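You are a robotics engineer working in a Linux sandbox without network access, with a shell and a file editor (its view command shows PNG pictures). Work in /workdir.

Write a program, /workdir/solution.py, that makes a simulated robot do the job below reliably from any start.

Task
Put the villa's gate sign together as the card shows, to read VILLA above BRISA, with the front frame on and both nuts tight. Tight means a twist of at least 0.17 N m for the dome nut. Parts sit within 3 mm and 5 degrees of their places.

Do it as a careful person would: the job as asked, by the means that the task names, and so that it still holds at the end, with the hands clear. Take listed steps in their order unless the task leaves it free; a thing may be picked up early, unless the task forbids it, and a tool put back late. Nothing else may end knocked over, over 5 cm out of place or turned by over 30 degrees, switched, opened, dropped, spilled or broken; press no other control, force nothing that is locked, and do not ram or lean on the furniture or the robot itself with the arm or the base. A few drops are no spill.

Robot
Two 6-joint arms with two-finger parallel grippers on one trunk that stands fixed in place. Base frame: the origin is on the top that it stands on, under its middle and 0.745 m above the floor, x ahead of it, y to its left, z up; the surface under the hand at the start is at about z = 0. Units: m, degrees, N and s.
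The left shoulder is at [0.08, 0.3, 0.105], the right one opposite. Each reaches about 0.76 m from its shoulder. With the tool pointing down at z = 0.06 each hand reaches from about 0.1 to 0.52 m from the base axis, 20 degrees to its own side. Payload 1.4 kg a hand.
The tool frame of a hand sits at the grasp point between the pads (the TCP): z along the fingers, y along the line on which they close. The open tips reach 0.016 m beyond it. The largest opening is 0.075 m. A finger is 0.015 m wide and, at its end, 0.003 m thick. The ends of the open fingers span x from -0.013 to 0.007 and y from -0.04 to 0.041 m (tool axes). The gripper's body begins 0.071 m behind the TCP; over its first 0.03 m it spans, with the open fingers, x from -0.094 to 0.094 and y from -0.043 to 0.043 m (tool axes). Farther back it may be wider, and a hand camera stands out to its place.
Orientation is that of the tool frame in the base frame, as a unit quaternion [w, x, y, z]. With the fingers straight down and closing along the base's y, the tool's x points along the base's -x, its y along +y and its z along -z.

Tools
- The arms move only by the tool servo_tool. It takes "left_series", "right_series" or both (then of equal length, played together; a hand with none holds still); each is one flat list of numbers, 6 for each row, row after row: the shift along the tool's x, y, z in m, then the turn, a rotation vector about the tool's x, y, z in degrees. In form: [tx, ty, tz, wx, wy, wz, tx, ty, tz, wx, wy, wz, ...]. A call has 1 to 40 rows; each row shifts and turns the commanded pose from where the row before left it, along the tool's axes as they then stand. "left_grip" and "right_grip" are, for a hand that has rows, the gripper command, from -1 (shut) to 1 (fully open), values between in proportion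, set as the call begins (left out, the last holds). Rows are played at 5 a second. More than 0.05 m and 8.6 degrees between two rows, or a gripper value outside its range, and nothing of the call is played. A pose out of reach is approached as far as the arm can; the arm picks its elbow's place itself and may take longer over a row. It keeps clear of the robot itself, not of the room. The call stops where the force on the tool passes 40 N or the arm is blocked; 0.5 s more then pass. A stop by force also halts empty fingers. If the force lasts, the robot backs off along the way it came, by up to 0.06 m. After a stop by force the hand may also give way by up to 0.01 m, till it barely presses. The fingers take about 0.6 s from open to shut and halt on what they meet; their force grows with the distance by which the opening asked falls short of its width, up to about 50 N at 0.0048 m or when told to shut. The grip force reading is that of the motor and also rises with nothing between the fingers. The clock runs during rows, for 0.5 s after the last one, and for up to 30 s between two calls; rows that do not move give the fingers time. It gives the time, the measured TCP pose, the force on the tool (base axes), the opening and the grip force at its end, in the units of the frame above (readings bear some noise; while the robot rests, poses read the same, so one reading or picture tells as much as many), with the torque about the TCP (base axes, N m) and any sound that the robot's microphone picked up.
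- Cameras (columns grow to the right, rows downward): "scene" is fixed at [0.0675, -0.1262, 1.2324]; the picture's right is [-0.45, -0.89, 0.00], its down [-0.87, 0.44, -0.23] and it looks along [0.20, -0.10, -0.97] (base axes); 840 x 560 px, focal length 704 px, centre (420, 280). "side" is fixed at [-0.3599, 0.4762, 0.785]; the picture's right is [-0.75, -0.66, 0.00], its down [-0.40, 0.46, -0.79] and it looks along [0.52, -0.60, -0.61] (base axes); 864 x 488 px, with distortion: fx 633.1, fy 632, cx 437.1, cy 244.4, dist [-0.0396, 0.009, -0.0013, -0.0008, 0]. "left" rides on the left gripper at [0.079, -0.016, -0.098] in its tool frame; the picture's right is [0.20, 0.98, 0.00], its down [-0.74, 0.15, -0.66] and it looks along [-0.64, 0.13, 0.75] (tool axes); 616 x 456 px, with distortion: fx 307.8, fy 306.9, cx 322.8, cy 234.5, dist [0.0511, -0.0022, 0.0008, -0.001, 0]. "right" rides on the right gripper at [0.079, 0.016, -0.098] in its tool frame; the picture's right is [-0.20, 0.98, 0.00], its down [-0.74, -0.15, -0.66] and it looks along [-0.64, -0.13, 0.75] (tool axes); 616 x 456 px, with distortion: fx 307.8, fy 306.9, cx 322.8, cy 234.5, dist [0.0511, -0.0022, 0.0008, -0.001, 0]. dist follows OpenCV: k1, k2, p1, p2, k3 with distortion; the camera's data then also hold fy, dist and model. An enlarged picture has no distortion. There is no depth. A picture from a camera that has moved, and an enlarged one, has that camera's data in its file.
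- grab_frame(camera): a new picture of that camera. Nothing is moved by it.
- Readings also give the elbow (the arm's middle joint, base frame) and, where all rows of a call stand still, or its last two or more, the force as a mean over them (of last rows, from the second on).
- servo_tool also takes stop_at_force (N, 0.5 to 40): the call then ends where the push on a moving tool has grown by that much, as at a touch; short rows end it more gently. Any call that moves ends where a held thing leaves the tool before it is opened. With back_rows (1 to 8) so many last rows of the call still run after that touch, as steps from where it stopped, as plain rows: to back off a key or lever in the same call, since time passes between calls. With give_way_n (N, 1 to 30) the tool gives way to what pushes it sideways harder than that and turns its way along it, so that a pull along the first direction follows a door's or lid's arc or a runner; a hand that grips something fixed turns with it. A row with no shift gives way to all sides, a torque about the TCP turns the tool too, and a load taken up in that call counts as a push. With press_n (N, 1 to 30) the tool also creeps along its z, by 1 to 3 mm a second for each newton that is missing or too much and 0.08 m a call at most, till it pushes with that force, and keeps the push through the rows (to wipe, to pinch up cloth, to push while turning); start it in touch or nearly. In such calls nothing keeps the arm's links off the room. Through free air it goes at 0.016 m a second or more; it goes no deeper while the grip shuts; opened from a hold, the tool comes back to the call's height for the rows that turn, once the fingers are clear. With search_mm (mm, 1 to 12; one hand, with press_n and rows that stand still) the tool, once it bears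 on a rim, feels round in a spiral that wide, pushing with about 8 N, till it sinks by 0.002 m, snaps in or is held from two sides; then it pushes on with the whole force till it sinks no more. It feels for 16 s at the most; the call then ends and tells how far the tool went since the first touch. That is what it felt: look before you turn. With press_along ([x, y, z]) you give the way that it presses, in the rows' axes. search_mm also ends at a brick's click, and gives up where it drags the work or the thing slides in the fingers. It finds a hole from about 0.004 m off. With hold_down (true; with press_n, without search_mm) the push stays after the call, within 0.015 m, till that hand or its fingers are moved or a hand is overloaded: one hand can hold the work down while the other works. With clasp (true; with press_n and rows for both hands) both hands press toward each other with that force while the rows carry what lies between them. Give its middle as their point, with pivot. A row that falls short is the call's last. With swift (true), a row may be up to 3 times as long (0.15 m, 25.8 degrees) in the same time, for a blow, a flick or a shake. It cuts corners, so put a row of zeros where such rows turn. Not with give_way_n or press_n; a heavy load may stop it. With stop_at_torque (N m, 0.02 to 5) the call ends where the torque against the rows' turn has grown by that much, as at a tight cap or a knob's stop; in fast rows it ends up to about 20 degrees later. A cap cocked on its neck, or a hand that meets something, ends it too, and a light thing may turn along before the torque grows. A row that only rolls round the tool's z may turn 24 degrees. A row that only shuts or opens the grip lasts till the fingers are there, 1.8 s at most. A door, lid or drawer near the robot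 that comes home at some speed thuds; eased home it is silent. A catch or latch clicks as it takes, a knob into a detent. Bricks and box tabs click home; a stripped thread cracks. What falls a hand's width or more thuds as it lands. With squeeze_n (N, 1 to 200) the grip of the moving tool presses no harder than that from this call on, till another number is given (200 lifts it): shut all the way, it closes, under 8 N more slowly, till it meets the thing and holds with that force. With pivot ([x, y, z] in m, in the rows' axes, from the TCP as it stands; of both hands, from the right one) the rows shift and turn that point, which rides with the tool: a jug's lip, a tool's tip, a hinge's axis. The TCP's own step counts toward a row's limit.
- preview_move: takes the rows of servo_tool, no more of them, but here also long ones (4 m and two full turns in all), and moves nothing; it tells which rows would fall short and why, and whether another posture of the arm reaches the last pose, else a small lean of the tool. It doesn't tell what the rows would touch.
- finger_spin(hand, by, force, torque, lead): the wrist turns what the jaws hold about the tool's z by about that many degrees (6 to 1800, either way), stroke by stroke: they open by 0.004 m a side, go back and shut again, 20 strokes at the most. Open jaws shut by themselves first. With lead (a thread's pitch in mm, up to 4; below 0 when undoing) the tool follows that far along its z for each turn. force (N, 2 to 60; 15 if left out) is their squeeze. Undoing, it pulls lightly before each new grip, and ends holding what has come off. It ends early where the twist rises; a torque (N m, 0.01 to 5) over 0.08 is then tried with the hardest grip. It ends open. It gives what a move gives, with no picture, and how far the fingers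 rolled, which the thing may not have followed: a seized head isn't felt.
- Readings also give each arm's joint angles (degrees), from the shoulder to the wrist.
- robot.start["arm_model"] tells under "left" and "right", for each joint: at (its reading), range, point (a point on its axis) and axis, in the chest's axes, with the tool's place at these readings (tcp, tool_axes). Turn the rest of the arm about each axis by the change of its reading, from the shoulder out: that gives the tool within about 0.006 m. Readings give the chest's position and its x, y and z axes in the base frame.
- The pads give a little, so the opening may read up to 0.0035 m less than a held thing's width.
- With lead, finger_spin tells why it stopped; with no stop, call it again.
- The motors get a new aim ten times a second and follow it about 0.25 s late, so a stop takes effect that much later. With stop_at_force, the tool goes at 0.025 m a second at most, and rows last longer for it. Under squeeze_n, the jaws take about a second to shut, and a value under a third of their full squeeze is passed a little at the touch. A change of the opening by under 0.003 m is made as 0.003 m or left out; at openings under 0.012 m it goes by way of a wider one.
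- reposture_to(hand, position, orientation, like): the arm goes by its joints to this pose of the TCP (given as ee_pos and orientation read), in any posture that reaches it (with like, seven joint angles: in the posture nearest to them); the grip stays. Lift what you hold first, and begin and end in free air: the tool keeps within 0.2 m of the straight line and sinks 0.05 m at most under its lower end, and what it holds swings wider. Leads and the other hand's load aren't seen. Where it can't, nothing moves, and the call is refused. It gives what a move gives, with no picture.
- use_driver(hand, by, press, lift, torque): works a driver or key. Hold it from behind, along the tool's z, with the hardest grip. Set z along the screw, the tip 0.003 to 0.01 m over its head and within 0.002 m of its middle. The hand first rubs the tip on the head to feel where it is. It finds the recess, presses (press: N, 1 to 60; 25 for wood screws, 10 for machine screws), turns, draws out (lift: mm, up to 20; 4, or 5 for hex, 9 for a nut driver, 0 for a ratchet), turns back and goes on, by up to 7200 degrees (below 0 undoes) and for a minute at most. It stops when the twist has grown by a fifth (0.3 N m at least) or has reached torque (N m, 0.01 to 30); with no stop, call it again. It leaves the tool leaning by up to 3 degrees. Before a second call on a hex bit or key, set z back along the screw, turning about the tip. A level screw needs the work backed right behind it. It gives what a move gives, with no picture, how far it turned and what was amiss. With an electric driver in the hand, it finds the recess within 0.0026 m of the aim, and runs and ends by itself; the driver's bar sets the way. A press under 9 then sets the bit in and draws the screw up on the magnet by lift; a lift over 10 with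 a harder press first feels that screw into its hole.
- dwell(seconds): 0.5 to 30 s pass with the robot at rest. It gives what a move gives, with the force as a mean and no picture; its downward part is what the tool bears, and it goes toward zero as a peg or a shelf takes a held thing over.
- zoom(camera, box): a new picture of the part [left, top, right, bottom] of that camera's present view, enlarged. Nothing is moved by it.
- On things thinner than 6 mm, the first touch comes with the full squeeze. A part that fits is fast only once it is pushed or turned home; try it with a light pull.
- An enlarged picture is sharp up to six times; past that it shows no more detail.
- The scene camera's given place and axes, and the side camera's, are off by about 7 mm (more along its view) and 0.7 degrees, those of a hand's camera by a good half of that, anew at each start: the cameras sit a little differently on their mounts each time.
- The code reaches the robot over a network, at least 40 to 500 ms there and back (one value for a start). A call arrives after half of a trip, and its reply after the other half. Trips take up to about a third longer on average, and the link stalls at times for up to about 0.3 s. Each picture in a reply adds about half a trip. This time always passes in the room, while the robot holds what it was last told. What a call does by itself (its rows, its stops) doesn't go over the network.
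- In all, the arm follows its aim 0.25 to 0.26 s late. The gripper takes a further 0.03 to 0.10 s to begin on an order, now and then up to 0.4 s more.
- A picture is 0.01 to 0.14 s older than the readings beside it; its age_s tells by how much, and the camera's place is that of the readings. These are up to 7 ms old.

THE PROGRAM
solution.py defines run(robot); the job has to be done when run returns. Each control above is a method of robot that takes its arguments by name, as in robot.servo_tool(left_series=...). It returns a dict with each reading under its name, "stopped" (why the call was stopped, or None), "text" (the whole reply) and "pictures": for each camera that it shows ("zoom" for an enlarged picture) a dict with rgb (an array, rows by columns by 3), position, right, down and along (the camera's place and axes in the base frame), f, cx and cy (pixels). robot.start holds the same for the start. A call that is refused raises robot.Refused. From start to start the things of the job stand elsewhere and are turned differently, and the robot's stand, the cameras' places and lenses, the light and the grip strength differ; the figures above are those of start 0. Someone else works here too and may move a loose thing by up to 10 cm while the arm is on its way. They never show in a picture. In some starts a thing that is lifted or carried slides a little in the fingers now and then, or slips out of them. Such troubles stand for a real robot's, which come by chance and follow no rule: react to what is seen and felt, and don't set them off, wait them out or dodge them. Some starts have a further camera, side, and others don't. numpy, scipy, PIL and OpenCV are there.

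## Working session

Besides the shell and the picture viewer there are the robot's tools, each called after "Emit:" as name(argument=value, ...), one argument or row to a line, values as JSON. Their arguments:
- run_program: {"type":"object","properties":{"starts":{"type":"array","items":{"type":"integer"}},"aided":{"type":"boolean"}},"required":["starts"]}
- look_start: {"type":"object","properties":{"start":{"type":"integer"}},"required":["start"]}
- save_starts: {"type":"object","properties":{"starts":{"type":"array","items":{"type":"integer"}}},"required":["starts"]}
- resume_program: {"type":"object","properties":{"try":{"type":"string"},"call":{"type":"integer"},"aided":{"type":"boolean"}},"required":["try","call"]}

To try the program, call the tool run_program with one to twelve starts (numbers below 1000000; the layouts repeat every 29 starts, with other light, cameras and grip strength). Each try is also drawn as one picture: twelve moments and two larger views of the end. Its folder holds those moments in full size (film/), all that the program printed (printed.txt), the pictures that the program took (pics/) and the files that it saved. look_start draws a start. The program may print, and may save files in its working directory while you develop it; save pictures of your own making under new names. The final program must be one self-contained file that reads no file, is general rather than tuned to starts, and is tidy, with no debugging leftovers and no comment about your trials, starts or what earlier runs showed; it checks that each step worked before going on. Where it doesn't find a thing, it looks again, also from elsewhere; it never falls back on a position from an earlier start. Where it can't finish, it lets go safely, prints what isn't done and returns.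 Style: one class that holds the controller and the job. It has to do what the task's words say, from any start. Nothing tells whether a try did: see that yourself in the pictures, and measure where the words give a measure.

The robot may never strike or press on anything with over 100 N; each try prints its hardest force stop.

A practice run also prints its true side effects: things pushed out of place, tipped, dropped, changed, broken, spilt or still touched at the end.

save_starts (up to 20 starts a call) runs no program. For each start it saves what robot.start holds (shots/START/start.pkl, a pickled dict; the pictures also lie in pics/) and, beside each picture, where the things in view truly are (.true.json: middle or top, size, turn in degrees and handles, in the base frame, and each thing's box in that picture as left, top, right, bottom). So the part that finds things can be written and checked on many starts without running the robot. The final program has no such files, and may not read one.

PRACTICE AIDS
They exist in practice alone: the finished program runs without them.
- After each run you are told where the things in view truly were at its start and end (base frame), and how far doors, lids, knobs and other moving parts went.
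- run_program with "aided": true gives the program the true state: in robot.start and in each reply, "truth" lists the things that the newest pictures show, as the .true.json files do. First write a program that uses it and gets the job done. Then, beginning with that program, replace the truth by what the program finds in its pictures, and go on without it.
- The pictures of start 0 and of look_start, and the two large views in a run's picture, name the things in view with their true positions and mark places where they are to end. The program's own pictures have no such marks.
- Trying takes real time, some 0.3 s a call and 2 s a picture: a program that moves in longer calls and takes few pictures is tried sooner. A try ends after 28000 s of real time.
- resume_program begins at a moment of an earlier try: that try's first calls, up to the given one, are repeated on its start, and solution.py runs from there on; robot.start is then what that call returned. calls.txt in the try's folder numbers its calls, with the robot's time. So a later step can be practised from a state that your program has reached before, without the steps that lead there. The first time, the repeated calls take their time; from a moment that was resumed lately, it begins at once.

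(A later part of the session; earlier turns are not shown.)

```bash
cd /workdir && cat parts/a_geom.py parts/c_grasp.py
```

```text
"""Assembles the gate sign: letter tiles, front frame, two dome nuts.

Lengths are in mm and angles in radians inside this file; the robot's units are used only at its interface.
A part's frame has x along the reading direction, y toward the top of the sign and z up, with z = 0 under the part.
"""
from collections import Counter
from contextlib import suppress
from functools import lru_cache, partial
from itertools import product

import cv2
import numpy as np
from scipy.spatial.transform import Rotation

DEG = np.pi / 180


# ---------------------------------------------------------------- rigid geometry (works on stacks of poses)

def pose(R=np.eye(3), p=(0, 0, 0)):
    R, p = np.asarray(R, float), np.asarray(p, float)
    T = np.zeros(np.broadcast_shapes(R.shape[:-2], p.shape[:-1]) + (4, 4))
    T[..., :3, :3], T[..., :3, 3], T[..., 3, 3] = R, p, 1
    return T


def shift(x=0, y=0, z=0):
    return pose(p=np.stack(np.broadcast_arrays(x, y, z), -1))


def turn(axis, angle):
    angle = np.asarray(angle, float)
    i, j = (axis + 1) % 3, (axis + 2) % 3
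    T = np.zeros(angle.shape + (4, 4))
    T[..., axis, axis] = T[..., 3, 3] = 1
    T[..., i, i] = T[..., j, j] = np.cos(angle)
    T[..., j, i], T[..., i, j] = np.sin(angle), -np.sin(angle)
    return T


def flat(x, y, yaw, z=0):
    return shift(x, y, z) @ turn(2, yaw)


def inverse(T):
    R = np.swapaxes(T[..., :3, :3], -1, -2)
    return pose(R, -(R @ T[..., :3, 3:])[..., 0])


def apply(T, points):
    return np.asarray(points, float) @ np.swapaxes(T[..., :3, :3], -1, -2) + T[..., None, :3, 3]


def to_pose(v):
    return pose(Rotation.from_rotvec(v[..., 3:]).as_matrix(), v[..., :3])


def to_vector(T):
    return np.concatenate([T[..., :3, 3], Rotation.from_matrix(T[..., :3, :3]).as_rotvec()], -1)


def yaw_of(T):
    return np.arctan2(T[..., 1, 0], T[..., 0, 0])


def tilt_of(T):
    return np.arccos(np.clip(np.abs(T[..., 2, 2]), 0, 1))


def level(T, z=0):
    return flat(T[0, 3], T[1, 3], yaw_of(T), z)


def gap(A, B):
    """Distance between two poses in the table's plane."""
    return np.linalg.norm(A[..., :2, 3] - B[..., :2, 3], axis=-1)


def nearest_rotation(M):
    u, _, v = np.linalg.svd(M)
    return u @ v


def box(x, y, z=(0,)):
    return np.array([(a, b, c) for a in x for b in y for c in z], float)


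# ---------------------------------------------------------------- the arms

SIDE = {"left": 1, "right": -1}
JOINT_LOW = np.array([-148, -88, 2, -88, 2, -118]) * DEG
JOINT_HIGH = np.array([148, 118, 175, 88, 178, 118]) * DEG
UPPER_ARM, FOREARM, WRIST = 264, (245, 60), 74
FLANGE = turn(1, np.pi / 2) @ shift(44, 0, 166.3)
DOWN = turn(1, np.pi)
TIP = 16


def arm_base(hand):
    return shift(60, 300 * SIDE[hand], 105)


def links(hand, q):
    """Frames of the upper arm, the forearm, the wrist and the tool. Both arms count their joints alike here."""
    upper = arm_base(hand) @ turn(2, q[..., 0]) @ shift(20) @ turn(1, q[..., 1])
    fore = upper @ shift(z=UPPER_ARM) @ turn(1, q[..., 2] - np.pi / 2)
    wrist = fore @ shift(FOREARM[0], 0, FOREARM[1]) @ turn(1, q[..., 3])
    return upper, fore, wrist, wrist @ shift(WRIST) @ turn(2, np.pi / 2 - q[..., 4]) @ turn(0, q[..., 5]) @ FLANGE


def forward(hand, q):
    return links(hand, q)[3]


def solve(hand, T):
    """Joint angles for a tool pose; not a number where it is out of reach."""
    W = inverse(arm_base(hand)) @ T @ inverse(FLANGE)
    swing = np.arctan2(W[..., 1, 3], W[..., 0, 3])
    W = turn(2, -swing) @ W
    pitch = np.arctan2(-W[..., 0, 0], -W[..., 2, 0]) + np.pi / 2
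    aside = np.arcsin(np.clip(W[..., 1, 0], -1, 1))
    rest = turn(2, -aside) @ turn(1, -pitch) @ W
    u, v = W[..., 0, 3] - 20 - WRIST * np.cos(pitch), W[..., 2, 3] + WRIST * np.sin(pitch)
    a, b, c = UPPER_ARM, np.hypot(*FOREARM), np.hypot(u, v)
    with np.errstate(invalid="ignore"):
        shoulder = np.arctan2(u, v) - np.arccos((a * a + c * c - b * b) / (2 * a * c))
        elbow = np.pi - np.arccos((a * a + b * b - c * c) / (2 * a * b)) + np.arctan2(FOREARM[1], FOREARM[0])
    return np.stack([swing, shoulder, elbow, pitch - shoulder - elbow + np.pi / 2, np.pi / 2 - aside,
                     np.arctan2(rest[..., 2, 1], rest[..., 1, 1])], -1)


def leeway(q):
    """How far a posture is from the ends of its joints and from a stretched elbow."""
    spare = np.minimum(np.minimum(q - JOINT_LOW, JOINT_HIGH - q).min(-1), (q[..., 2] - 24 * DEG) / 2)
    return np.nan_to_num(spare, nan=-1)


# ---------------------------------------------------------------- grasps and the room that the hand takes

HOVER, TRAY_END = 45, 76.2
TIGHT = 0.37  # N m beyond the wrist's friction: twice what is asked, as the reading is rough
RADIUS = {"tile": 34, "sign": 125, "frame": 115, **dict.fromkeys(NUTS, 16)}
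SHAPES = {"tile": [TILE_SHAPE], "frame": FRAME_SHAPES, **dict.fromkeys(NUTS, [disc(0, 0, 13)])}
HEIGHT = {"tile": TILE_TOP, "frame": FRAME_TOP, "nut": NUT_TOP, "toppled nut": 2 * BELLY}
UNDERSIDE = {"tile": box((-15, 0, 15), (-29, -10, 10, 29)), **dict.fromkeys(NUTS, prism(disc(0, 0, 13)[::3], 0, 0)),
             "frame": np.vstack([box(np.linspace(-85, 85, 11), np.linspace(-70, 70, 9)), box((-113, -100, 100, 113), (-9, 9))])}
HAND_BODY = np.vstack([box(np.linspace(-94, 6, 5), (-44, -22, 0, 22, 44), (-70, -100)), box((63, 95), (-30, 0, 30), (-82, -114)),
                       box((25,), (-12, 12), (-110,)), box((-76, -44, -12), (-32, 0, 32), (-140, -190))])
WRIST_BODY = box((-40, 20, 80), (-45, 45), (-45, 20, 85))
FOREARM_BODY = box(np.linspace(0, 210, 8), (-42, 42), (15,))


def hand_points(opening, width):
    """Points of the hand in the tool frame, for fingers that go from an opening to a width."""
    fingers = [box(np.linspace(far, 6, 3), np.outer((1, -1), (width / 2 + 2.6, opening / 2, opening / 2 + thick)).ravel(), (z,))
               for z, far, thick in ((TIP, -6, 3), (4, -16, 5), (-11, -30, 8), (-32, -48, 17), (-60, -75, 26))]
    return np.vstack(fingers + [HAND_BODY])


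HAND_MARGIN = np.clip(0.14 * (TIP - hand_points(0, 0)[:, 2]), 0, 10)


def make_grasps(ways, leans):
    """Ways are (place of the fingertips, turn, width, opening, cost, whether it serves to mount the part)."""
    return [{"tool": shift(*tips) @ shift(z=3.5 * abs(np.sin(lean * DEG))) @ turn(2, yaw * DEG) @ DOWN
             @ turn(1, -lean * DEG) @ shift(z=-TIP), "width": width, "opening": opening,
             "points": hand_points(opening, width), "closed": hand_points(width + 4, width), "cost": cost + (lean / 12) ** 2, "mounts": mounts and abs(lean) <= most}
            for tips, yaw, width, opening, cost, mounts, most in ways for lean in leans]


GRASPS = {
    "tile": make_grasps([((0, 0, 5.2), yaw, 58, opening, cost, True, 24) for yaw in (0, 180) for opening, cost in ((72, 0), (64, 2))]
                        + [((0, y, 3.5), yaw, 30, opening, cost + abs(y) / 6, False, 0) for yaw in (90, 270)
                           for y in (0, 14, -14) for opening, cost in ((44, 0.5), (36, 2.5))],
                        (0, 8, -8, 16, -16, 24, -24, 32, -32)),
    "nut": make_grasps([((0, 0, 2.8), yaw, 25.5, 42, 0, True, 0) for yaw in range(0, 360, 15)], (0, 10, -10, 20, -20, 30, -30)),
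    "toppled nut": make_grasps([((0, 0, 7.5), yaw, 25.5, 42, 0, True, 90) for yaw in (0, 180)],
                               (0, 12, -12, 22, -22, 30, -30, 36, -36, 41, -41, 44, -43)),
    "frame": make_grasps([((0, y, 0.6), yaw, width, 30, cost, True, 16) for yaw in (0, 180)
                          for y, width, cost in ((0, 13.8, 0), (65.35, 10.7, 5), (-65.35, 10.7, 5))], (0, 8, -8, 16, -16, 24, -24)),
}


def height_at(heights, points):
    cells = np.nan_to_num((points[..., :2] - MAP[::2]) / CELL).astype(int)
    return heights[np.clip(cells[..., 1], 0, heights.shape[0] - 1), np.clip(cells[..., 0], 0, heights.shape[1] - 1)]


def headroom(heights, points, needed=0):
    return (points[..., 2] - needed - height_at(heights, points)).min(-1)


def robot_heights():
    """The robot's own plates, pedestals and mast."""
    heights = np.zeros(plane_grid(*MAP, CELL).shape[:2], np.float32)
    for hand in SIDE:
        paint(heights, arm_base(hand), rectangle(-38, 38, -102, 102), 20, 0)
        paint(heights, arm_base(hand), disc(0, 0, 46), 150, 0)
    paint(heights, np.eye(4), disc(0, 0, 50), 30, 0)
    paint(heights, np.eye(4), disc(0, 0, 28), 900, 0)
    return heights
```

```bash
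cd /workdir && cat parts/b_vision.py
```

```text
# ---------------------------------------------------------------- shapes of the parts

TILE_TOP, PLATE_TOP, WALL_TOP, BOSS_TOP, STUD_TOP, REST_TOP, FRAME_TOP, NUT_TOP = 9, 4, 9, 13.1, 26.2, 14, 5, 18.5
STUD_X, ROW_Y, PITCH, NUT_SEAT = 100, 33.5, 30.45, BOSS_TOP + FRAME_TOP
POT_TOP, CARD_TOP = 118, 280
MAP, CELL = np.array([-320, 800, -920, 920]), 2
WORDS = ("VILLA", "BRISA")
PLATE = [(118, -20), (118, 20), (85, 70.6), (-85, 70.6), (-118, 20), (-118, -20), (-85, -70.6), (85, -70.6)]
NUT_PROFILE = [(12, 0), (12.5, 0.5), (12.8, 1.6), (12.8, 9.8), (12.5, 11.3), (12, 11.8), (9.2, 15), (7.3, 16.6), (4, 18)]
NUTS, KNURL, BELLY = ("nut", "toppled nut"), 6, 12.7
LETTERS = {
    "V": [(3, [(-7.4, 9.6), (0.2, -9)]), (1.4, [(0.2, -10.5), (8, 9.6)]), (1.2, [(-11.2, 9.6), (-1.8, 9.6)]),
          (1.2, [(3.8, 9.6), (11.6, 9.6)])],
    "I": [(3, [(0, 9), (0, -10)]), (1.2, [(-5, 9.6), (5, 9.6)]), (1.2, [(-5, -10.4), (5, -10.4)])],
    "L": [(3, [(-3.8, 9), (-3.8, -10)]), (1.2, [(-9, 9.6), (1.8, 9.6)]),
          (1.4, [(-9, -10.4), (7, -10.2), (8.6, -4.5)])],
    "A": [(3, [(0, 8), (7.4, -10)]), (1.4, [(-0.4, 9.6), (-8, -10)]), (1.2, [(-5, -3.3), (4, -3.3)]),
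          (1.2, [(-11.6, -10.4), (-3.5, -10.4)]), (1.2, [(1.8, -10.4), (11, -10.4)])],
    "B": [(3, [(-4, 9), (-4, -10)]), (1.2, [(-9, 9.6), (2, 9.6), (5, 7.5), (5, 2.5), (2, 0), (-4, 0)]),
          (1.2, [(2, 0), (6.5, -2.5), (6.5, -8), (3, -10.4), (-9, -10.4)]),
          (3, [(5.6, 6.5), (5.6, 3.5)]), (3, [(7.3, -3.5), (7.3, -7)])],
    "R": [(3, [(-4.6, 9), (-4.6, -10)]), (1.2, [(-9.6, 9.6), (2, 9.6), (5, 7.5), (5, 2.3), (2, -0.5), (-4, -0.5)]),
          (1.2, [(-9.6, -10.4), (0.5, -10.4)]), (3, [(5.8, 6.5), (5.8, 3.3)]),
          (2.6, [(3.5, -1.5), (5.5, -4.5), (6.5, -9), (8.5, -10)])],
    "S": [(1.3, [(5.8, 4), (5.8, 9.5), (4, 8.3), (0, 9.7), (-4, 8.8), (-6, 6)]),
          (2.8, [(-5.8, 5), (-4.5, 2.3), (4, -1.8), (5.9, -5)]),
          (1.3, [(6, -6), (4, -9.5), (0, -10.5), (-5, -9), (-7, -10.3), (-7, -3.5)])],
}
BLUE_INSIDE, DARK_INSIDE, BRASS_INSIDE = np.eye(3)


def line(a, b, count, inset=0.08):
    """Points and directions along an edge. Seen from above, the inside lies to the left."""
    a, b = (np.append(p, 0)[:3].astype(float) for p in (a, b))
    return a + np.linspace(inset, 1 - inset, count)[:, None] * (b - a), np.tile((b - a) / np.linalg.norm(b - a), (count, 1))


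def arc(centre, radius, angles, sense=1):
    c, s = np.cos(angles), np.sin(angles)
    return np.append(centre, 0)[:3] + np.c_[c, s, 0 * c] * radius, np.c_[-s, c, 0 * c] * sense


def skyline(edge, profile, eye):
    """Moves an edge to that point of its cross-section (outward, up) which stands out most for the eye."""
    points, along = edge
    out = np.c_[along[:, 1], -along[:, 0], 0 * along[:, 0]]
    options = np.stack([points + out * a + (0, 0, b) for a, b in profile], 1)
    angle = np.arctan2(((options - eye) * out[:, None]).sum(-1), eye[2] - options[..., 2])
    return options[np.arange(len(points)), angle.argmax(1)], along


def flanks(centre, radius, low, high, eye, count):
    """The two straight outlines of an upright cylinder."""
    toward = eye[:2] - centre
    angles = np.arctan2(toward[1], toward[0]) + np.array([1, -1]) * np.arccos(min(radius / np.hypot(*toward), 1))
    right, left = arc(centre, radius, angles)[0][:, :2]
    return [line((*right, low), (*right, high), count), line((*left, high), (*left, low), count)]


def joined(edges, colour):
    points, along = (np.vstack(part) for part in zip(*edges))
    return points, along, np.tile(colour, (len(points), 1))


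def merged(models):
    return tuple(np.vstack(column) for column in zip(*models))


def tile_edges(eye, sides=True):
    w, end, band = 14.86, 28.9, 18
    x, t = np.linspace(13.5, -13.5, 20), np.linspace(0, 2 * np.pi, 14, endpoint=False)
    wave = np.c_[x, -20.36 - 1.15 * np.sin(x * 0.419), 0 * x], np.c_[-1 + 0 * x, 0.482 * np.cos(x * 0.419), 0 * x]
    dot = np.c_[5.97 * np.cos(t), 22.24 - 3.1 * np.sin(t), 0 * t], np.c_[-5.97 * np.sin(t), -3.1 * np.cos(t), 0 * t]
    edges = [line((w, end), (-w, end), 12), line((-w, band), (w, band), 14), line((-w, -end), (w, -end), 12), wave, dot]
    if sides:
        edges += [line((-w, end), (-w, band), 7, 0.15), line((w, band), (w, end), 7, 0.15),
                  line((w, -end), (w, -21), 6, 0.15), line((-w, -21), (-w, -end), 6, 0.15)]
    points, along, colour = joined(edges, BLUE_INSIDE)
    return points + (0, 0, TILE_TOP), along, colour


laid_tile_edges = partial(tile_edges, sides=False)


def scroll_edges(eye):
    """The outer outlines of the two spirals of round rod."""
    angles, round_rod = np.linspace(335, 505, 16) * DEG, arc((0, 2.74), 3.23, np.linspace(-80, 80, 17) * DEG)[0][:, :2]
    points, along = arc((-24.05, 86.05), 15.37 - 1.04 * (angles[:, None] - np.pi), angles)
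    return [skyline((points * (s, 1, 1), along * (1, s, 1)), round_rod, eye) for s in (1, -1)]


def sign_edges(eye, framed=False):
    edges = scroll_edges(eye)
    for a, b in zip(PLATE, PLATE[1:] + PLATE[:1]):
        profile = [(-0.3, 0), (0, 0.4), (0, PLATE_TOP - 0.4), (-0.3, PLATE_TOP)]
        points, along = line(a, b, 44 if a[1] == b[1] else 18, 0.04)
        if a[1] == b[1]:
            profile += [(-3.75, WALL_TOP)] + [(0, BOSS_TOP + FRAME_TOP)] * framed
        points, along = skyline((points, along), profile, eye)
        keep = ((np.abs(points[:, 0]) > 47) | (points[:, 1] < 60)) & (points[:, 2] < BOSS_TOP)
        edges.append((points[keep], along[keep]))
    studs = [edge for x in (-STUD_X, STUD_X) for edge in flanks(np.array([x, 0]), 2.9, 19.5, STUD_TOP - 1.2, eye, 4)]
    return merged([joined(edges, DARK_INSIDE), joined(studs, -DARK_INSIDE)])


def frame_edges(eye):
    edges = []
    for s in (1, -1):
        for a, b, count in (((85, 70.7), (-85, 70.7), 34), ((85, 14), (85, 70.7), 12), ((85, -70.7), (85, -14), 12),
                            ((-74, 60), (74, 60), 30), ((74, 60), (74, 6.9), 12), ((74, 6.9), (-74, 6.9), 30),
                            ((-74, 6.9), (-74, 60), 12)):
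            edges.append(line(np.multiply(a, s), np.multiply(b, s), count, 0.06))
        edges.append(arc((STUD_X * s, 0), 12.95, np.linspace(-2.2, 2.2, 14) + (s < 0) * np.pi))
    profile = [(-0.3, 0), (0, 0.3), (0, FRAME_TOP - 0.3), (-0.3, FRAME_TOP)]
    return joined([skyline(edge, profile, eye) for edge in edges], DARK_INSIDE)


def toppled(tilt):
    """A nut on its side or its dome. The middle of its knurl is then always about equally high."""
    return shift(z=BELLY) @ turn(1, tilt) @ shift(z=-KNURL) if tilt else np.eye(4)


def nut_edges(eye, tilt=0):
    """The outline of a nut, and the rim of its hole where that faces the eye."""
    rest, angles = toppled(tilt), np.linspace(0, 2 * np.pi, 48, endpoint=False)
    body = apply(rest, np.vstack([arc((0, 0, z), radius, angles)[0] for radius, z in NUT_PROFILE]))
    rays = (body - eye) @ Rotation.align_vectors([eye], [(0, 0, 1)])[0].as_matrix()
    ring = cv2.convexHull(np.float32(rays[:, :2] / rays[:, 2:] * np.linalg.norm(eye)), returnPoints=False)[:, 0]
    length = np.cumsum(np.linalg.norm(rays[ring, :2] - np.roll(rays[ring, :2], 1, 0), axis=1))
    marks = np.linspace(0, length[-1], 68, endpoint=False) + np.array([[-0.3], [0], [0.3]])
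    before, points, after = np.stack([np.interp(marks, length, column, period=length[-1]) for column in body[ring].T], -1)
    edges = [joined([(points, after - before)], BRASS_INSIDE)]
    if rest[:3, 2] @ eye < -0.4 * np.linalg.norm(eye):
        points, along = arc((0, 0, 0.5), 3, angles[::2], -1)
        edges.append(joined([(apply(rest, points), along @ rest[:3, :3].T)], DARK_INSIDE))
    return merged(edges)


def finger_edges(eye, opening=75):
    edges = []
    for s in (1, -1):
        corners = np.array([(-29.7, 0.2, -11.8), (-5.6, 0, 15.9), (5.7, 0, 16), (5.8, 1.3, 16.15), (5.8, 2.1, 16.15),
                            (5.4, 2.9, 16.6), (5.5, 7.8, -11), (5.6, 16.4, -31.8)]) * (1, s, 1) + (0, s * opening / 2, 0)
        for i, count in ((0, 14), (1, 8), (3, 4), (5, 14), (6, 10)):
            edges.append(line(*corners[i:i + 2][::-s], count, 0.12))
    return joined(edges, DARK_INSIDE)


def hand_blocks(opening):
    """Corners of convex blocks that cover the gripper as its own camera sees it."""
    fingers = [np.vstack([box(x, (s * opening / 2, s * (opening / 2 + thick)), (z,)) for x, thick, z in levels])
               for s in (1, -1) for levels in ((((-6.7, 6.3), 3.5, 17), ((-31, 6.3), 8.5, -11)),
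                                               (((-31, 6.3), 8.5, -11), ((-70, 6.3), 30, -62)))]
    return fingers + [box((-94, 8), (-62, 62), (-58, -100))]


def rectangle(x0, x1, y0, y1):
    return np.array([(x0, y0), (x1, y0), (x1, y1), (x0, y1)], float)


def disc(x, y, a, b=None):
    return arc((x, y), (a, b or a, 0), np.linspace(0, 2 * np.pi, 24))[0][:, :2]


def prism(polygon, low, high):
    return np.vstack([np.c_[polygon, np.full(len(polygon), z)] for z in (low, high)])


WOOD, IRON, WHITE, BLUE, TEAL, YELLOW, BRASS = ((160, 128, 90), (52, 50, 50), (185, 180, 165), (35, 55, 125),
                                                (60, 115, 135), (190, 160, 40), (135, 90, 30))
TONES = np.array([[0.17, 1, 0], [0.17, -1, -1], [0.17, 0, 1]], np.float32)
TILE_SHAPE = rectangle(-15, 15, -29, 29)
FRAME_SHAPES = [rectangle(-85, 85, 60, 70.7), rectangle(-85, 85, -70.7, -60), rectangle(-STUD_X, STUD_X, -7, 7),
                rectangle(74, 85, -70, 70), rectangle(-85, -74, -70, 70), disc(STUD_X, 0, 13), disc(-STUD_X, 0, 13)]
REST_SHAPES = [rectangle(47, 61, -78, 78), rectangle(-61, -47, -78, 78)]
SIGN_SHAPES = [np.array(PLATE, float), disc(-25, 85, 16), disc(25, 85, 16)]
TILE_PAINT = [(WHITE, TILE_SHAPE), (BLUE, rectangle(-15, 15, 18, 29)), (YELLOW, disc(0, 22.2, 6, 3.1)),
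              (TEAL, rectangle(-15, 15, -29, -20.4)), ((140, 140, 150), rectangle(-8, 8, -11, 10))]
SIGN_PAINT = [(IRON, shape) for shape in SIGN_SHAPES]
FRAME_PAINT = [(IRON, shape) for shape in FRAME_SHAPES]
# How a part may look: half the size of the template, its step, the turns to try, the ground, the coloured polygons.
LOOKS = {
    "sign": (130, 5, range(0, 360, 6), WOOD, SIGN_PAINT),
    "sign with tiles": (130, 5, range(0, 360, 6), WOOD, SIGN_PAINT + [(WOOD, rectangle(-76, 76, -62, 62))]),
    "frame on rest": (116, 4, range(-180, 0, 4), WOOD, FRAME_PAINT + [(IRON, shape) for shape in REST_SHAPES]),
    "frame": (116, 4, range(-180, 0, 4), WOOD, FRAME_PAINT),
    "frame on sign": (116, 4, range(-180, 0, 4), WOOD, FRAME_PAINT),
    "tile": (35, 2.5, range(0, 360, 10), WOOD, TILE_PAINT),
    "tile on sign": (35, 2.5, range(0, 360, 10), (95, 95, 100), TILE_PAINT),
    "nut": (22, 2, [0], WOOD, [(BRASS, disc(0, 0, 13))]),
    "nut on sign": (22, 2, [0], (95, 95, 100), [(BRASS, disc(0, 0, 13))]),
}
EDGES = {"tile": tile_edges, "nut": nut_edges, "frame": frame_edges}
FACE = {"tile": TILE_TOP, "nut": 9, "sign": PLATE_TOP, "frame": FRAME_TOP / 2}


# ---------------------------------------------------------------- seeing

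def camera_pose(picture):
    axes = np.array([picture["right"], picture["down"], picture["along"]], float).T
    return pose(nearest_rotation(axes), np.multiply(picture["position"], 1000))


def make_view(picture, T):
    """A picture with its lens and pose, cues that are low on blue, on iron and on brass, and a mask of what to ignore."""
    rgb = picture["rgb"].astype(np.float32)
    cues = rgb[..., 0] - rgb[..., 2], rgb.max(-1) - 0.4 * rgb.min(-1), np.log(rgb + 12) @ np.float32([-40, -80, 120])
    return {"image": rgb, "cues": np.dstack(cues), "hidden": np.zeros(rgb.shape[:2], np.uint8), "pose": T,
            "f": picture["f"], "cx": picture["cx"], "cy": picture["cy"]}


def project(view, points):
    P = apply(inverse(view["pose"]), points)
    depth = np.maximum(P[..., 2], 1)
    return P[..., :2] / depth[..., None] * view["f"] + (view["cx"], view["cy"]), depth


def sample(image, uv, outside=0):
    uv = (uv - 0.5).astype(np.float32)
    return cv2.remap(image, uv[..., 0], uv[..., 1], cv2.INTER_LINEAR, borderValue=(outside,) * 4)


def plane_grid(x0, x1, y0, y1, step):
    x, y = np.meshgrid(np.arange(x0, x1, step) + step / 2, np.arange(y0, y1, step) + step / 2)
    return np.stack([x, y, 0 * x], -1)


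def colours(view, grid):
    """Log brightness, redness and blueness at the points of a grid; not a number where they are not in view."""
    uv, depth = project(view, grid)
    blur = 0.4 * np.linalg.norm(grid[0, 1] - grid[0, 0]) * view["f"] / np.median(depth)
    image = cv2.GaussianBlur(view["image"], (0, 0), float(np.clip(blur, 0.3, 8)))
    image[view["hidden"] > 0] = np.nan
    return np.log(sample(image, uv, np.nan) + 12) @ TONES


def hide(view, blocks):
    for block in blocks:
        hull = cv2.convexHull(np.clip(project(view, block)[0], -9999, 9999).astype(np.int32))
        cv2.fillConvexPoly(view["hidden"], hull, 1)


@lru_cache(maxsize=None)
def template(look, degrees):
    half, step, _, ground, shapes = LOOKS[look]
    count = 4 * round(half / step)
    image = np.full((2 * count, 2 * count, 3), ground, np.float32)
    for colour, polygon in shapes:
        corners = polygon @ turn(2, degrees * DEG)[:2, :2].T * 4 / step + count - 0.5
        cv2.fillPoly(image, [np.round(corners).astype(np.int32)], colour)
    return np.log(cv2.resize(image, None, fx=0.25, fy=0.25, interpolation=cv2.INTER_AREA) + 12) @ TONES


def spot(view, look, z, bounds):
    """Places within bounds (x0, x1, y0, y1) that look like a part, best first, as (likeness, pose)."""
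    half, step, angles = LOOKS[look][:3]
    grid = plane_grid(*np.add(bounds, (-half, half, -half, half)), step) + (0, 0, z + FACE[look.split()[0]])
    image = colours(view, grid)
    if np.isnan(image).all():
        return []
    image = np.nan_to_num(image - np.nanmedian(image, (0, 1)))
    pattern = template(look, 0)
    size, ones = len(pattern), np.ones(pattern.shape[:2], np.float32)
    total = [cv2.matchTemplate(image[..., i], ones, cv2.TM_CCORR) for i in range(3)]
    spread = cv2.matchTemplate((image ** 2).sum(-1), ones, cv2.TM_CCORR) - sum(t * t for t in total) / ones.size
    scores = np.stack([cv2.matchTemplate(image, template(look, angle), cv2.TM_CCOEFF) for angle in angles])
    best = 2 * scores.max(0) / (spread + pattern.var((0, 1)).sum() * ones.size)
    peaks = np.argwhere((best == cv2.dilate(best, np.ones((size // 2 | 1,) * 2))) & (best > 0.25))
    found = [(best[j, i], flat(*grid[j, i, :2] + (size - 1) * step / 2, angles[scores[:, j, i].argmax()] * DEG, z))
             for j, i in peaks]
    return sorted(found, key=lambda item: -item[0])


def outline(view, T, model):
    """The model's visible edge points with their colour cues, pixels, outward normals and pixels per mm."""
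    points, along, colour = model(apply(inverse(T), view["pose"][None, :3, 3])[0])
    uv, depth = project(view, apply(T, points))
    tangent = project(view, apply(T, points + 0.05 * along))[0] - uv
    normal = tangent[:, ::-1] * (-1, 1) / (np.linalg.norm(tangent, axis=1, keepdims=True) + 1e-9)
    seen = ((sample(view["hidden"], uv[:, None], 1)[:, 0] == 0) & (uv > 5).all(1)
            & (uv < np.array(view["image"].shape[1::-1]) - 5).all(1))
    return points[seen], colour[seen], uv[seen], normal[seen], view["f"] / depth[seen]


def sweep(view, model, guess, radius, width):
    """Slides the model's outline across the picture. Returns the pose with the best contrast."""
    points, colour, uv, normal, scale = outline(view, guess, model)
    if len(points) < 8:
        return guess
    count = int(np.ceil(1.5 * radius / width))
    offsets = plane_grid(-count - 0.5, count, -count - 0.5, count, 1).reshape(-1, 3) * radius / count
    image = cv2.GaussianBlur(view["cues"], (0, 0), float(np.clip(0.5 * width * scale.mean(), 0.5, 8)))
    spots = uv[:, None] + offsets[:, :2] * scale[:, None, None]
    across = (normal * width * scale[:, None])[:, None]
    rise = ((sample(image, spots + across, np.nan) - sample(image, spots - across, np.nan)) * colour[:, None]).sum(-1)
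    score = (np.nan_to_num(np.tanh(rise / 35)) * (sample(view["hidden"], spots, 1) == 0)).mean(0)
    return pose(p=view["pose"][:3, :3] @ offsets[score.argmax()]) @ guess


def find_edges(view, T, model, reach):
    """Looks for the model's edges within reach. Returns model points, image normals, found pixels, and which count."""
    points, colour, uv, normal, scale = outline(view, T, model)
    if not len(points):
        return points, normal, uv, np.zeros(0, bool)
    step = np.maximum(reach * scale / 24, 0.25)
    count, half = 24, int(np.clip(1.2 / np.median(step), 1, 5) + 0.5)
    offsets = np.arange(-count - half, count + half + 1) * step[:, None]
    spots = uv[:, None] + offsets[..., None] * normal[:, None]
    profile = sum(sample(view["cues"], spots + k * normal[:, None, ::-1] * (1, -1)) for k in (-2, -1, 0, 1, 2)) / 5
    value = (profile * colour[:, None]).sum(-1)
    rise = value[:, 2 * half:] - value[:, :-2 * half]
    rise *= sample(view["hidden"], spots[:, half:-half], 1) == 0
    peak = (rise * np.exp(-0.5 * (np.arange(-count, count + 1) / count) ** 2))[:, 1:-1].argmax(1) + 1
    a, b, c = (rise[np.arange(len(peak)), peak + k] for k in (-1, 0, 1))
    fine = np.clip(0.5 * (a - c) / np.minimum(a - 2 * b + c, -1e-6), -1, 1)
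    good = (b >= a) & (b >= c) & (b > max(4, 0.15 * np.percentile(b, 80)))
    return points, normal, uv + normal * ((peak - count + fine) * step)[:, None], good


def fit(view, model, guess, slack, reaches, start=None):
    """Refines a pose on the edges in a view. Slack is the guess's uncertainty (mm, degrees) in its own axes.

    Returns the pose, the share of the visible edge points that agree with it, and their number.
    """
    T, prior = guess if start is None else start, np.diag(1 / (np.multiply(slack, (1, 1, 1, DEG, DEG, DEG))) ** 2)
    for reach in reaches:
        points, normal, target, good = find_edges(view, T, model, reach)
        for _ in range(5):
            M = inverse(view["pose"]) @ T
            P = apply(M, points)
            uv, pixel = P[:, :2] / P[:, 2:] * view["f"] + (view["cx"], view["cy"]), P[:, 2] / view["f"]
            error, noise = ((target - uv) * normal).sum(1) * pixel, np.hypot(0.5 * pixel, 0.1)
            push = np.c_[normal, -(normal * P[:, :2]).sum(1) / P[:, 2]] @ M[:3, :3]
            J = np.c_[push, np.cross(points, push)]
            weighted = J.T * good / noise ** 2 / (1 + (error / np.maximum(1.5 * noise, reach / 4)) ** 2) ** 2
            T = T @ to_pose(np.linalg.solve(prior + weighted @ J, weighted @ error - prior @ to_vector(inverse(guess) @ T)))
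    agree = np.sum(good & (np.abs(error) < 2.5 * noise))
    return T, agree / max(len(good), 1), agree


def locate(view, model, guess, radius, slack):
    """The best fit within radius of a guess, as fit gives it."""
    reaches = [reach for reach in (16, 8, 4, 2, 1, 0.6) if reach <= max(radius, 2)]
    fits = [fit(view, model, guess, slack, reaches)]
    if fits[0][1] < 0.8 and radius > 2:
        start = sweep(view, model, guess, radius, np.clip(radius / 12, 0.7, 2))
        fits += [fit(view, model, guess, slack, reaches[-n:], start) for n in (3, 5)]
    return max(fits, key=lambda result: result[2])


def locate_toppled(view, guess):
    """The best fit of a nut that is not upright, as locate gives it, with its tilt and how dark its hole is.

    An outline can suit two tilts. Lying on the side is then taken to be the likelier one.
    """
    fits = [locate(view, nut_edges, guess @ turn(2, yaw * DEG) @ toppled(tilt * DEG), 6, (4, 4, 4, 20, 20, 0.01))
            for tilt in (90, 130, 165) for yaw in range(0, 360, 45)]
    T, share, count = max(fits, key=lambda result: result[1] * result[2] * (1.3 if abs(result[0][2, 2]) < 0.15 else 1))
    face = plane_grid(-7, 7, -7, 7, 1)
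    light, radii = colours(view, apply(T, face))[..., 0], np.linalg.norm(face, axis=-1)
    tilt, yaw = np.arccos(T[2, 2]), np.arctan2(T[1, 2], T[0, 2])
    x, y, z = apply(T, [(0, 0, KNURL)])[0]
    return flat(x, y, yaw, z - BELLY), share, count, tilt, np.median(light[radii > 4.5]) - np.median(light[radii < 2.2])


def read_letter(view, T):
    """The letter on a tile and its lead over the next best one."""
    grid = plane_grid(-13, 13, -14, 14, 0.5) + (0, 0, TILE_TOP)
    tones = colours(view, apply(T, grid))
    ink = np.nan_to_num(np.nanmean(tones[..., 0]) - tones[..., 0]) if np.isfinite(tones).any() else 0 * grid[..., 0]
    scores = {}
    for letter, strokes in LETTERS.items():
        drawn = np.zeros((280, 260), np.float32)
        for width, stroke in strokes:
            cv2.polylines(drawn, [np.round((np.array(stroke) + (13, 14)) * 10).astype(np.int32)], False, 1, int(width * 10))
        drawn = cv2.GaussianBlur(cv2.resize(drawn, ink.shape[::-1], interpolation=cv2.INTER_AREA), (0, 0), 0.8)
        scores[letter] = np.corrcoef(drawn.ravel(), ink.ravel())[0, 1]
    first, second = sorted(scores, key=scores.get)[:-3:-1]
    return first, scores[first] - scores[second], scores[first]


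def scenery(view, sign, frames):
    """Heights of the pots and the card over the map's cells; not a number where the view does not tell."""
    grid = plane_grid(*MAP, 2 * CELL)
    tones = colours(view, grid)
    unseen = np.isnan(tones[..., 0])
    middle = (grid[..., 0] > 100) & (grid[..., 0] < 500) & (np.abs(grid[..., 1]) < 600) & ~unseen
    if middle.sum() < 2000:
        return np.nan
    light, red, blue = np.moveaxis(np.nan_to_num(tones - np.median(tones[middle], 0)), -1, 0)
    known = np.zeros(unseen.shape, np.uint8)
    for T, shape in [(sign, rectangle(-125, 125, -78, 108))] + [(T, rectangle(-120, 120, -85, 85)) for T in frames]:
        if T is not None:
            paint(known, T, shape, 1, 0, 2 * CELL)

    def cleaned(mask, *steps):
        mask = (mask & (known == 0)).astype(np.uint8)
        for operation, size in steps:
            kernel = cv2.getStructuringElement(cv2.MORPH_ELLIPSE, (size // (2 * CELL) | 1,) * 2)
            mask = cv2.morphologyEx(mask, operation, kernel)
        return mask

    clay = cleaned((red > 0.14) & (light < 0.12), (cv2.MORPH_CLOSE, 14), (cv2.MORPH_OPEN, 10), (cv2.MORPH_CLOSE, 60),
                   (cv2.MORPH_OPEN, 40))
    for contour in cv2.findContours(clay, cv2.RETR_EXTERNAL, cv2.CHAIN_APPROX_SIMPLE)[0]:
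        if np.ptp(contour[:, 0], axis=0).max() * 2 * CELL < 260:
            cv2.fillConvexPoly(clay, cv2.convexHull(contour), 1)
    eye = view["pose"][:3, 3]
    behind = eye[:2] + (grid[..., :2] - eye[:2]) * eye[2] / (eye[2] - 60)
    pots = clay & sample(clay | unseen, (behind - MAP[::2]) / (2 * CELL), 1)
    pots = cv2.dilate(pots, cv2.getStructuringElement(cv2.MORPH_ELLIPSE, (13, 13)))
    card = cleaned((blue - red > 0.28) & (grid[..., 0] > 430), (cv2.MORPH_CLOSE, 10), (cv2.MORPH_OPEN, 70))
    depth = np.cumsum(np.maximum.accumulate(card, 1), 1) * 2 * CELL
    ramp = np.roll(np.minimum(3 * depth, CARD_TOP).astype(np.float32), -2, 1)
    heights = np.maximum(pots * np.float32(POT_TOP), cv2.dilate(ramp, np.ones((9, 1))))
    heights[unseen & (heights == 0)] = np.nan
    return cv2.resize(heights, None, fx=2, fy=2, interpolation=cv2.INTER_NEAREST)


def paint(heights, T, polygon, height, margin, cell=CELL):
    """Raises a map of heights over a polygon of the part at T."""
    corners = (apply(T, prism(polygon, 0, 0))[:len(polygon), :2] - MAP[::2]) / cell - 0.5
    corners, layer = [np.round(corners * 16).astype(np.int32)], np.zeros(heights.shape, np.uint8)
    cv2.fillPoly(layer, corners, 1, shift=4)
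    if margin >= cell:
        cv2.polylines(layer, corners, True, 1, round(2 * margin / cell), shift=4)
    heights[(layer > 0) & (heights < height)] = height
```

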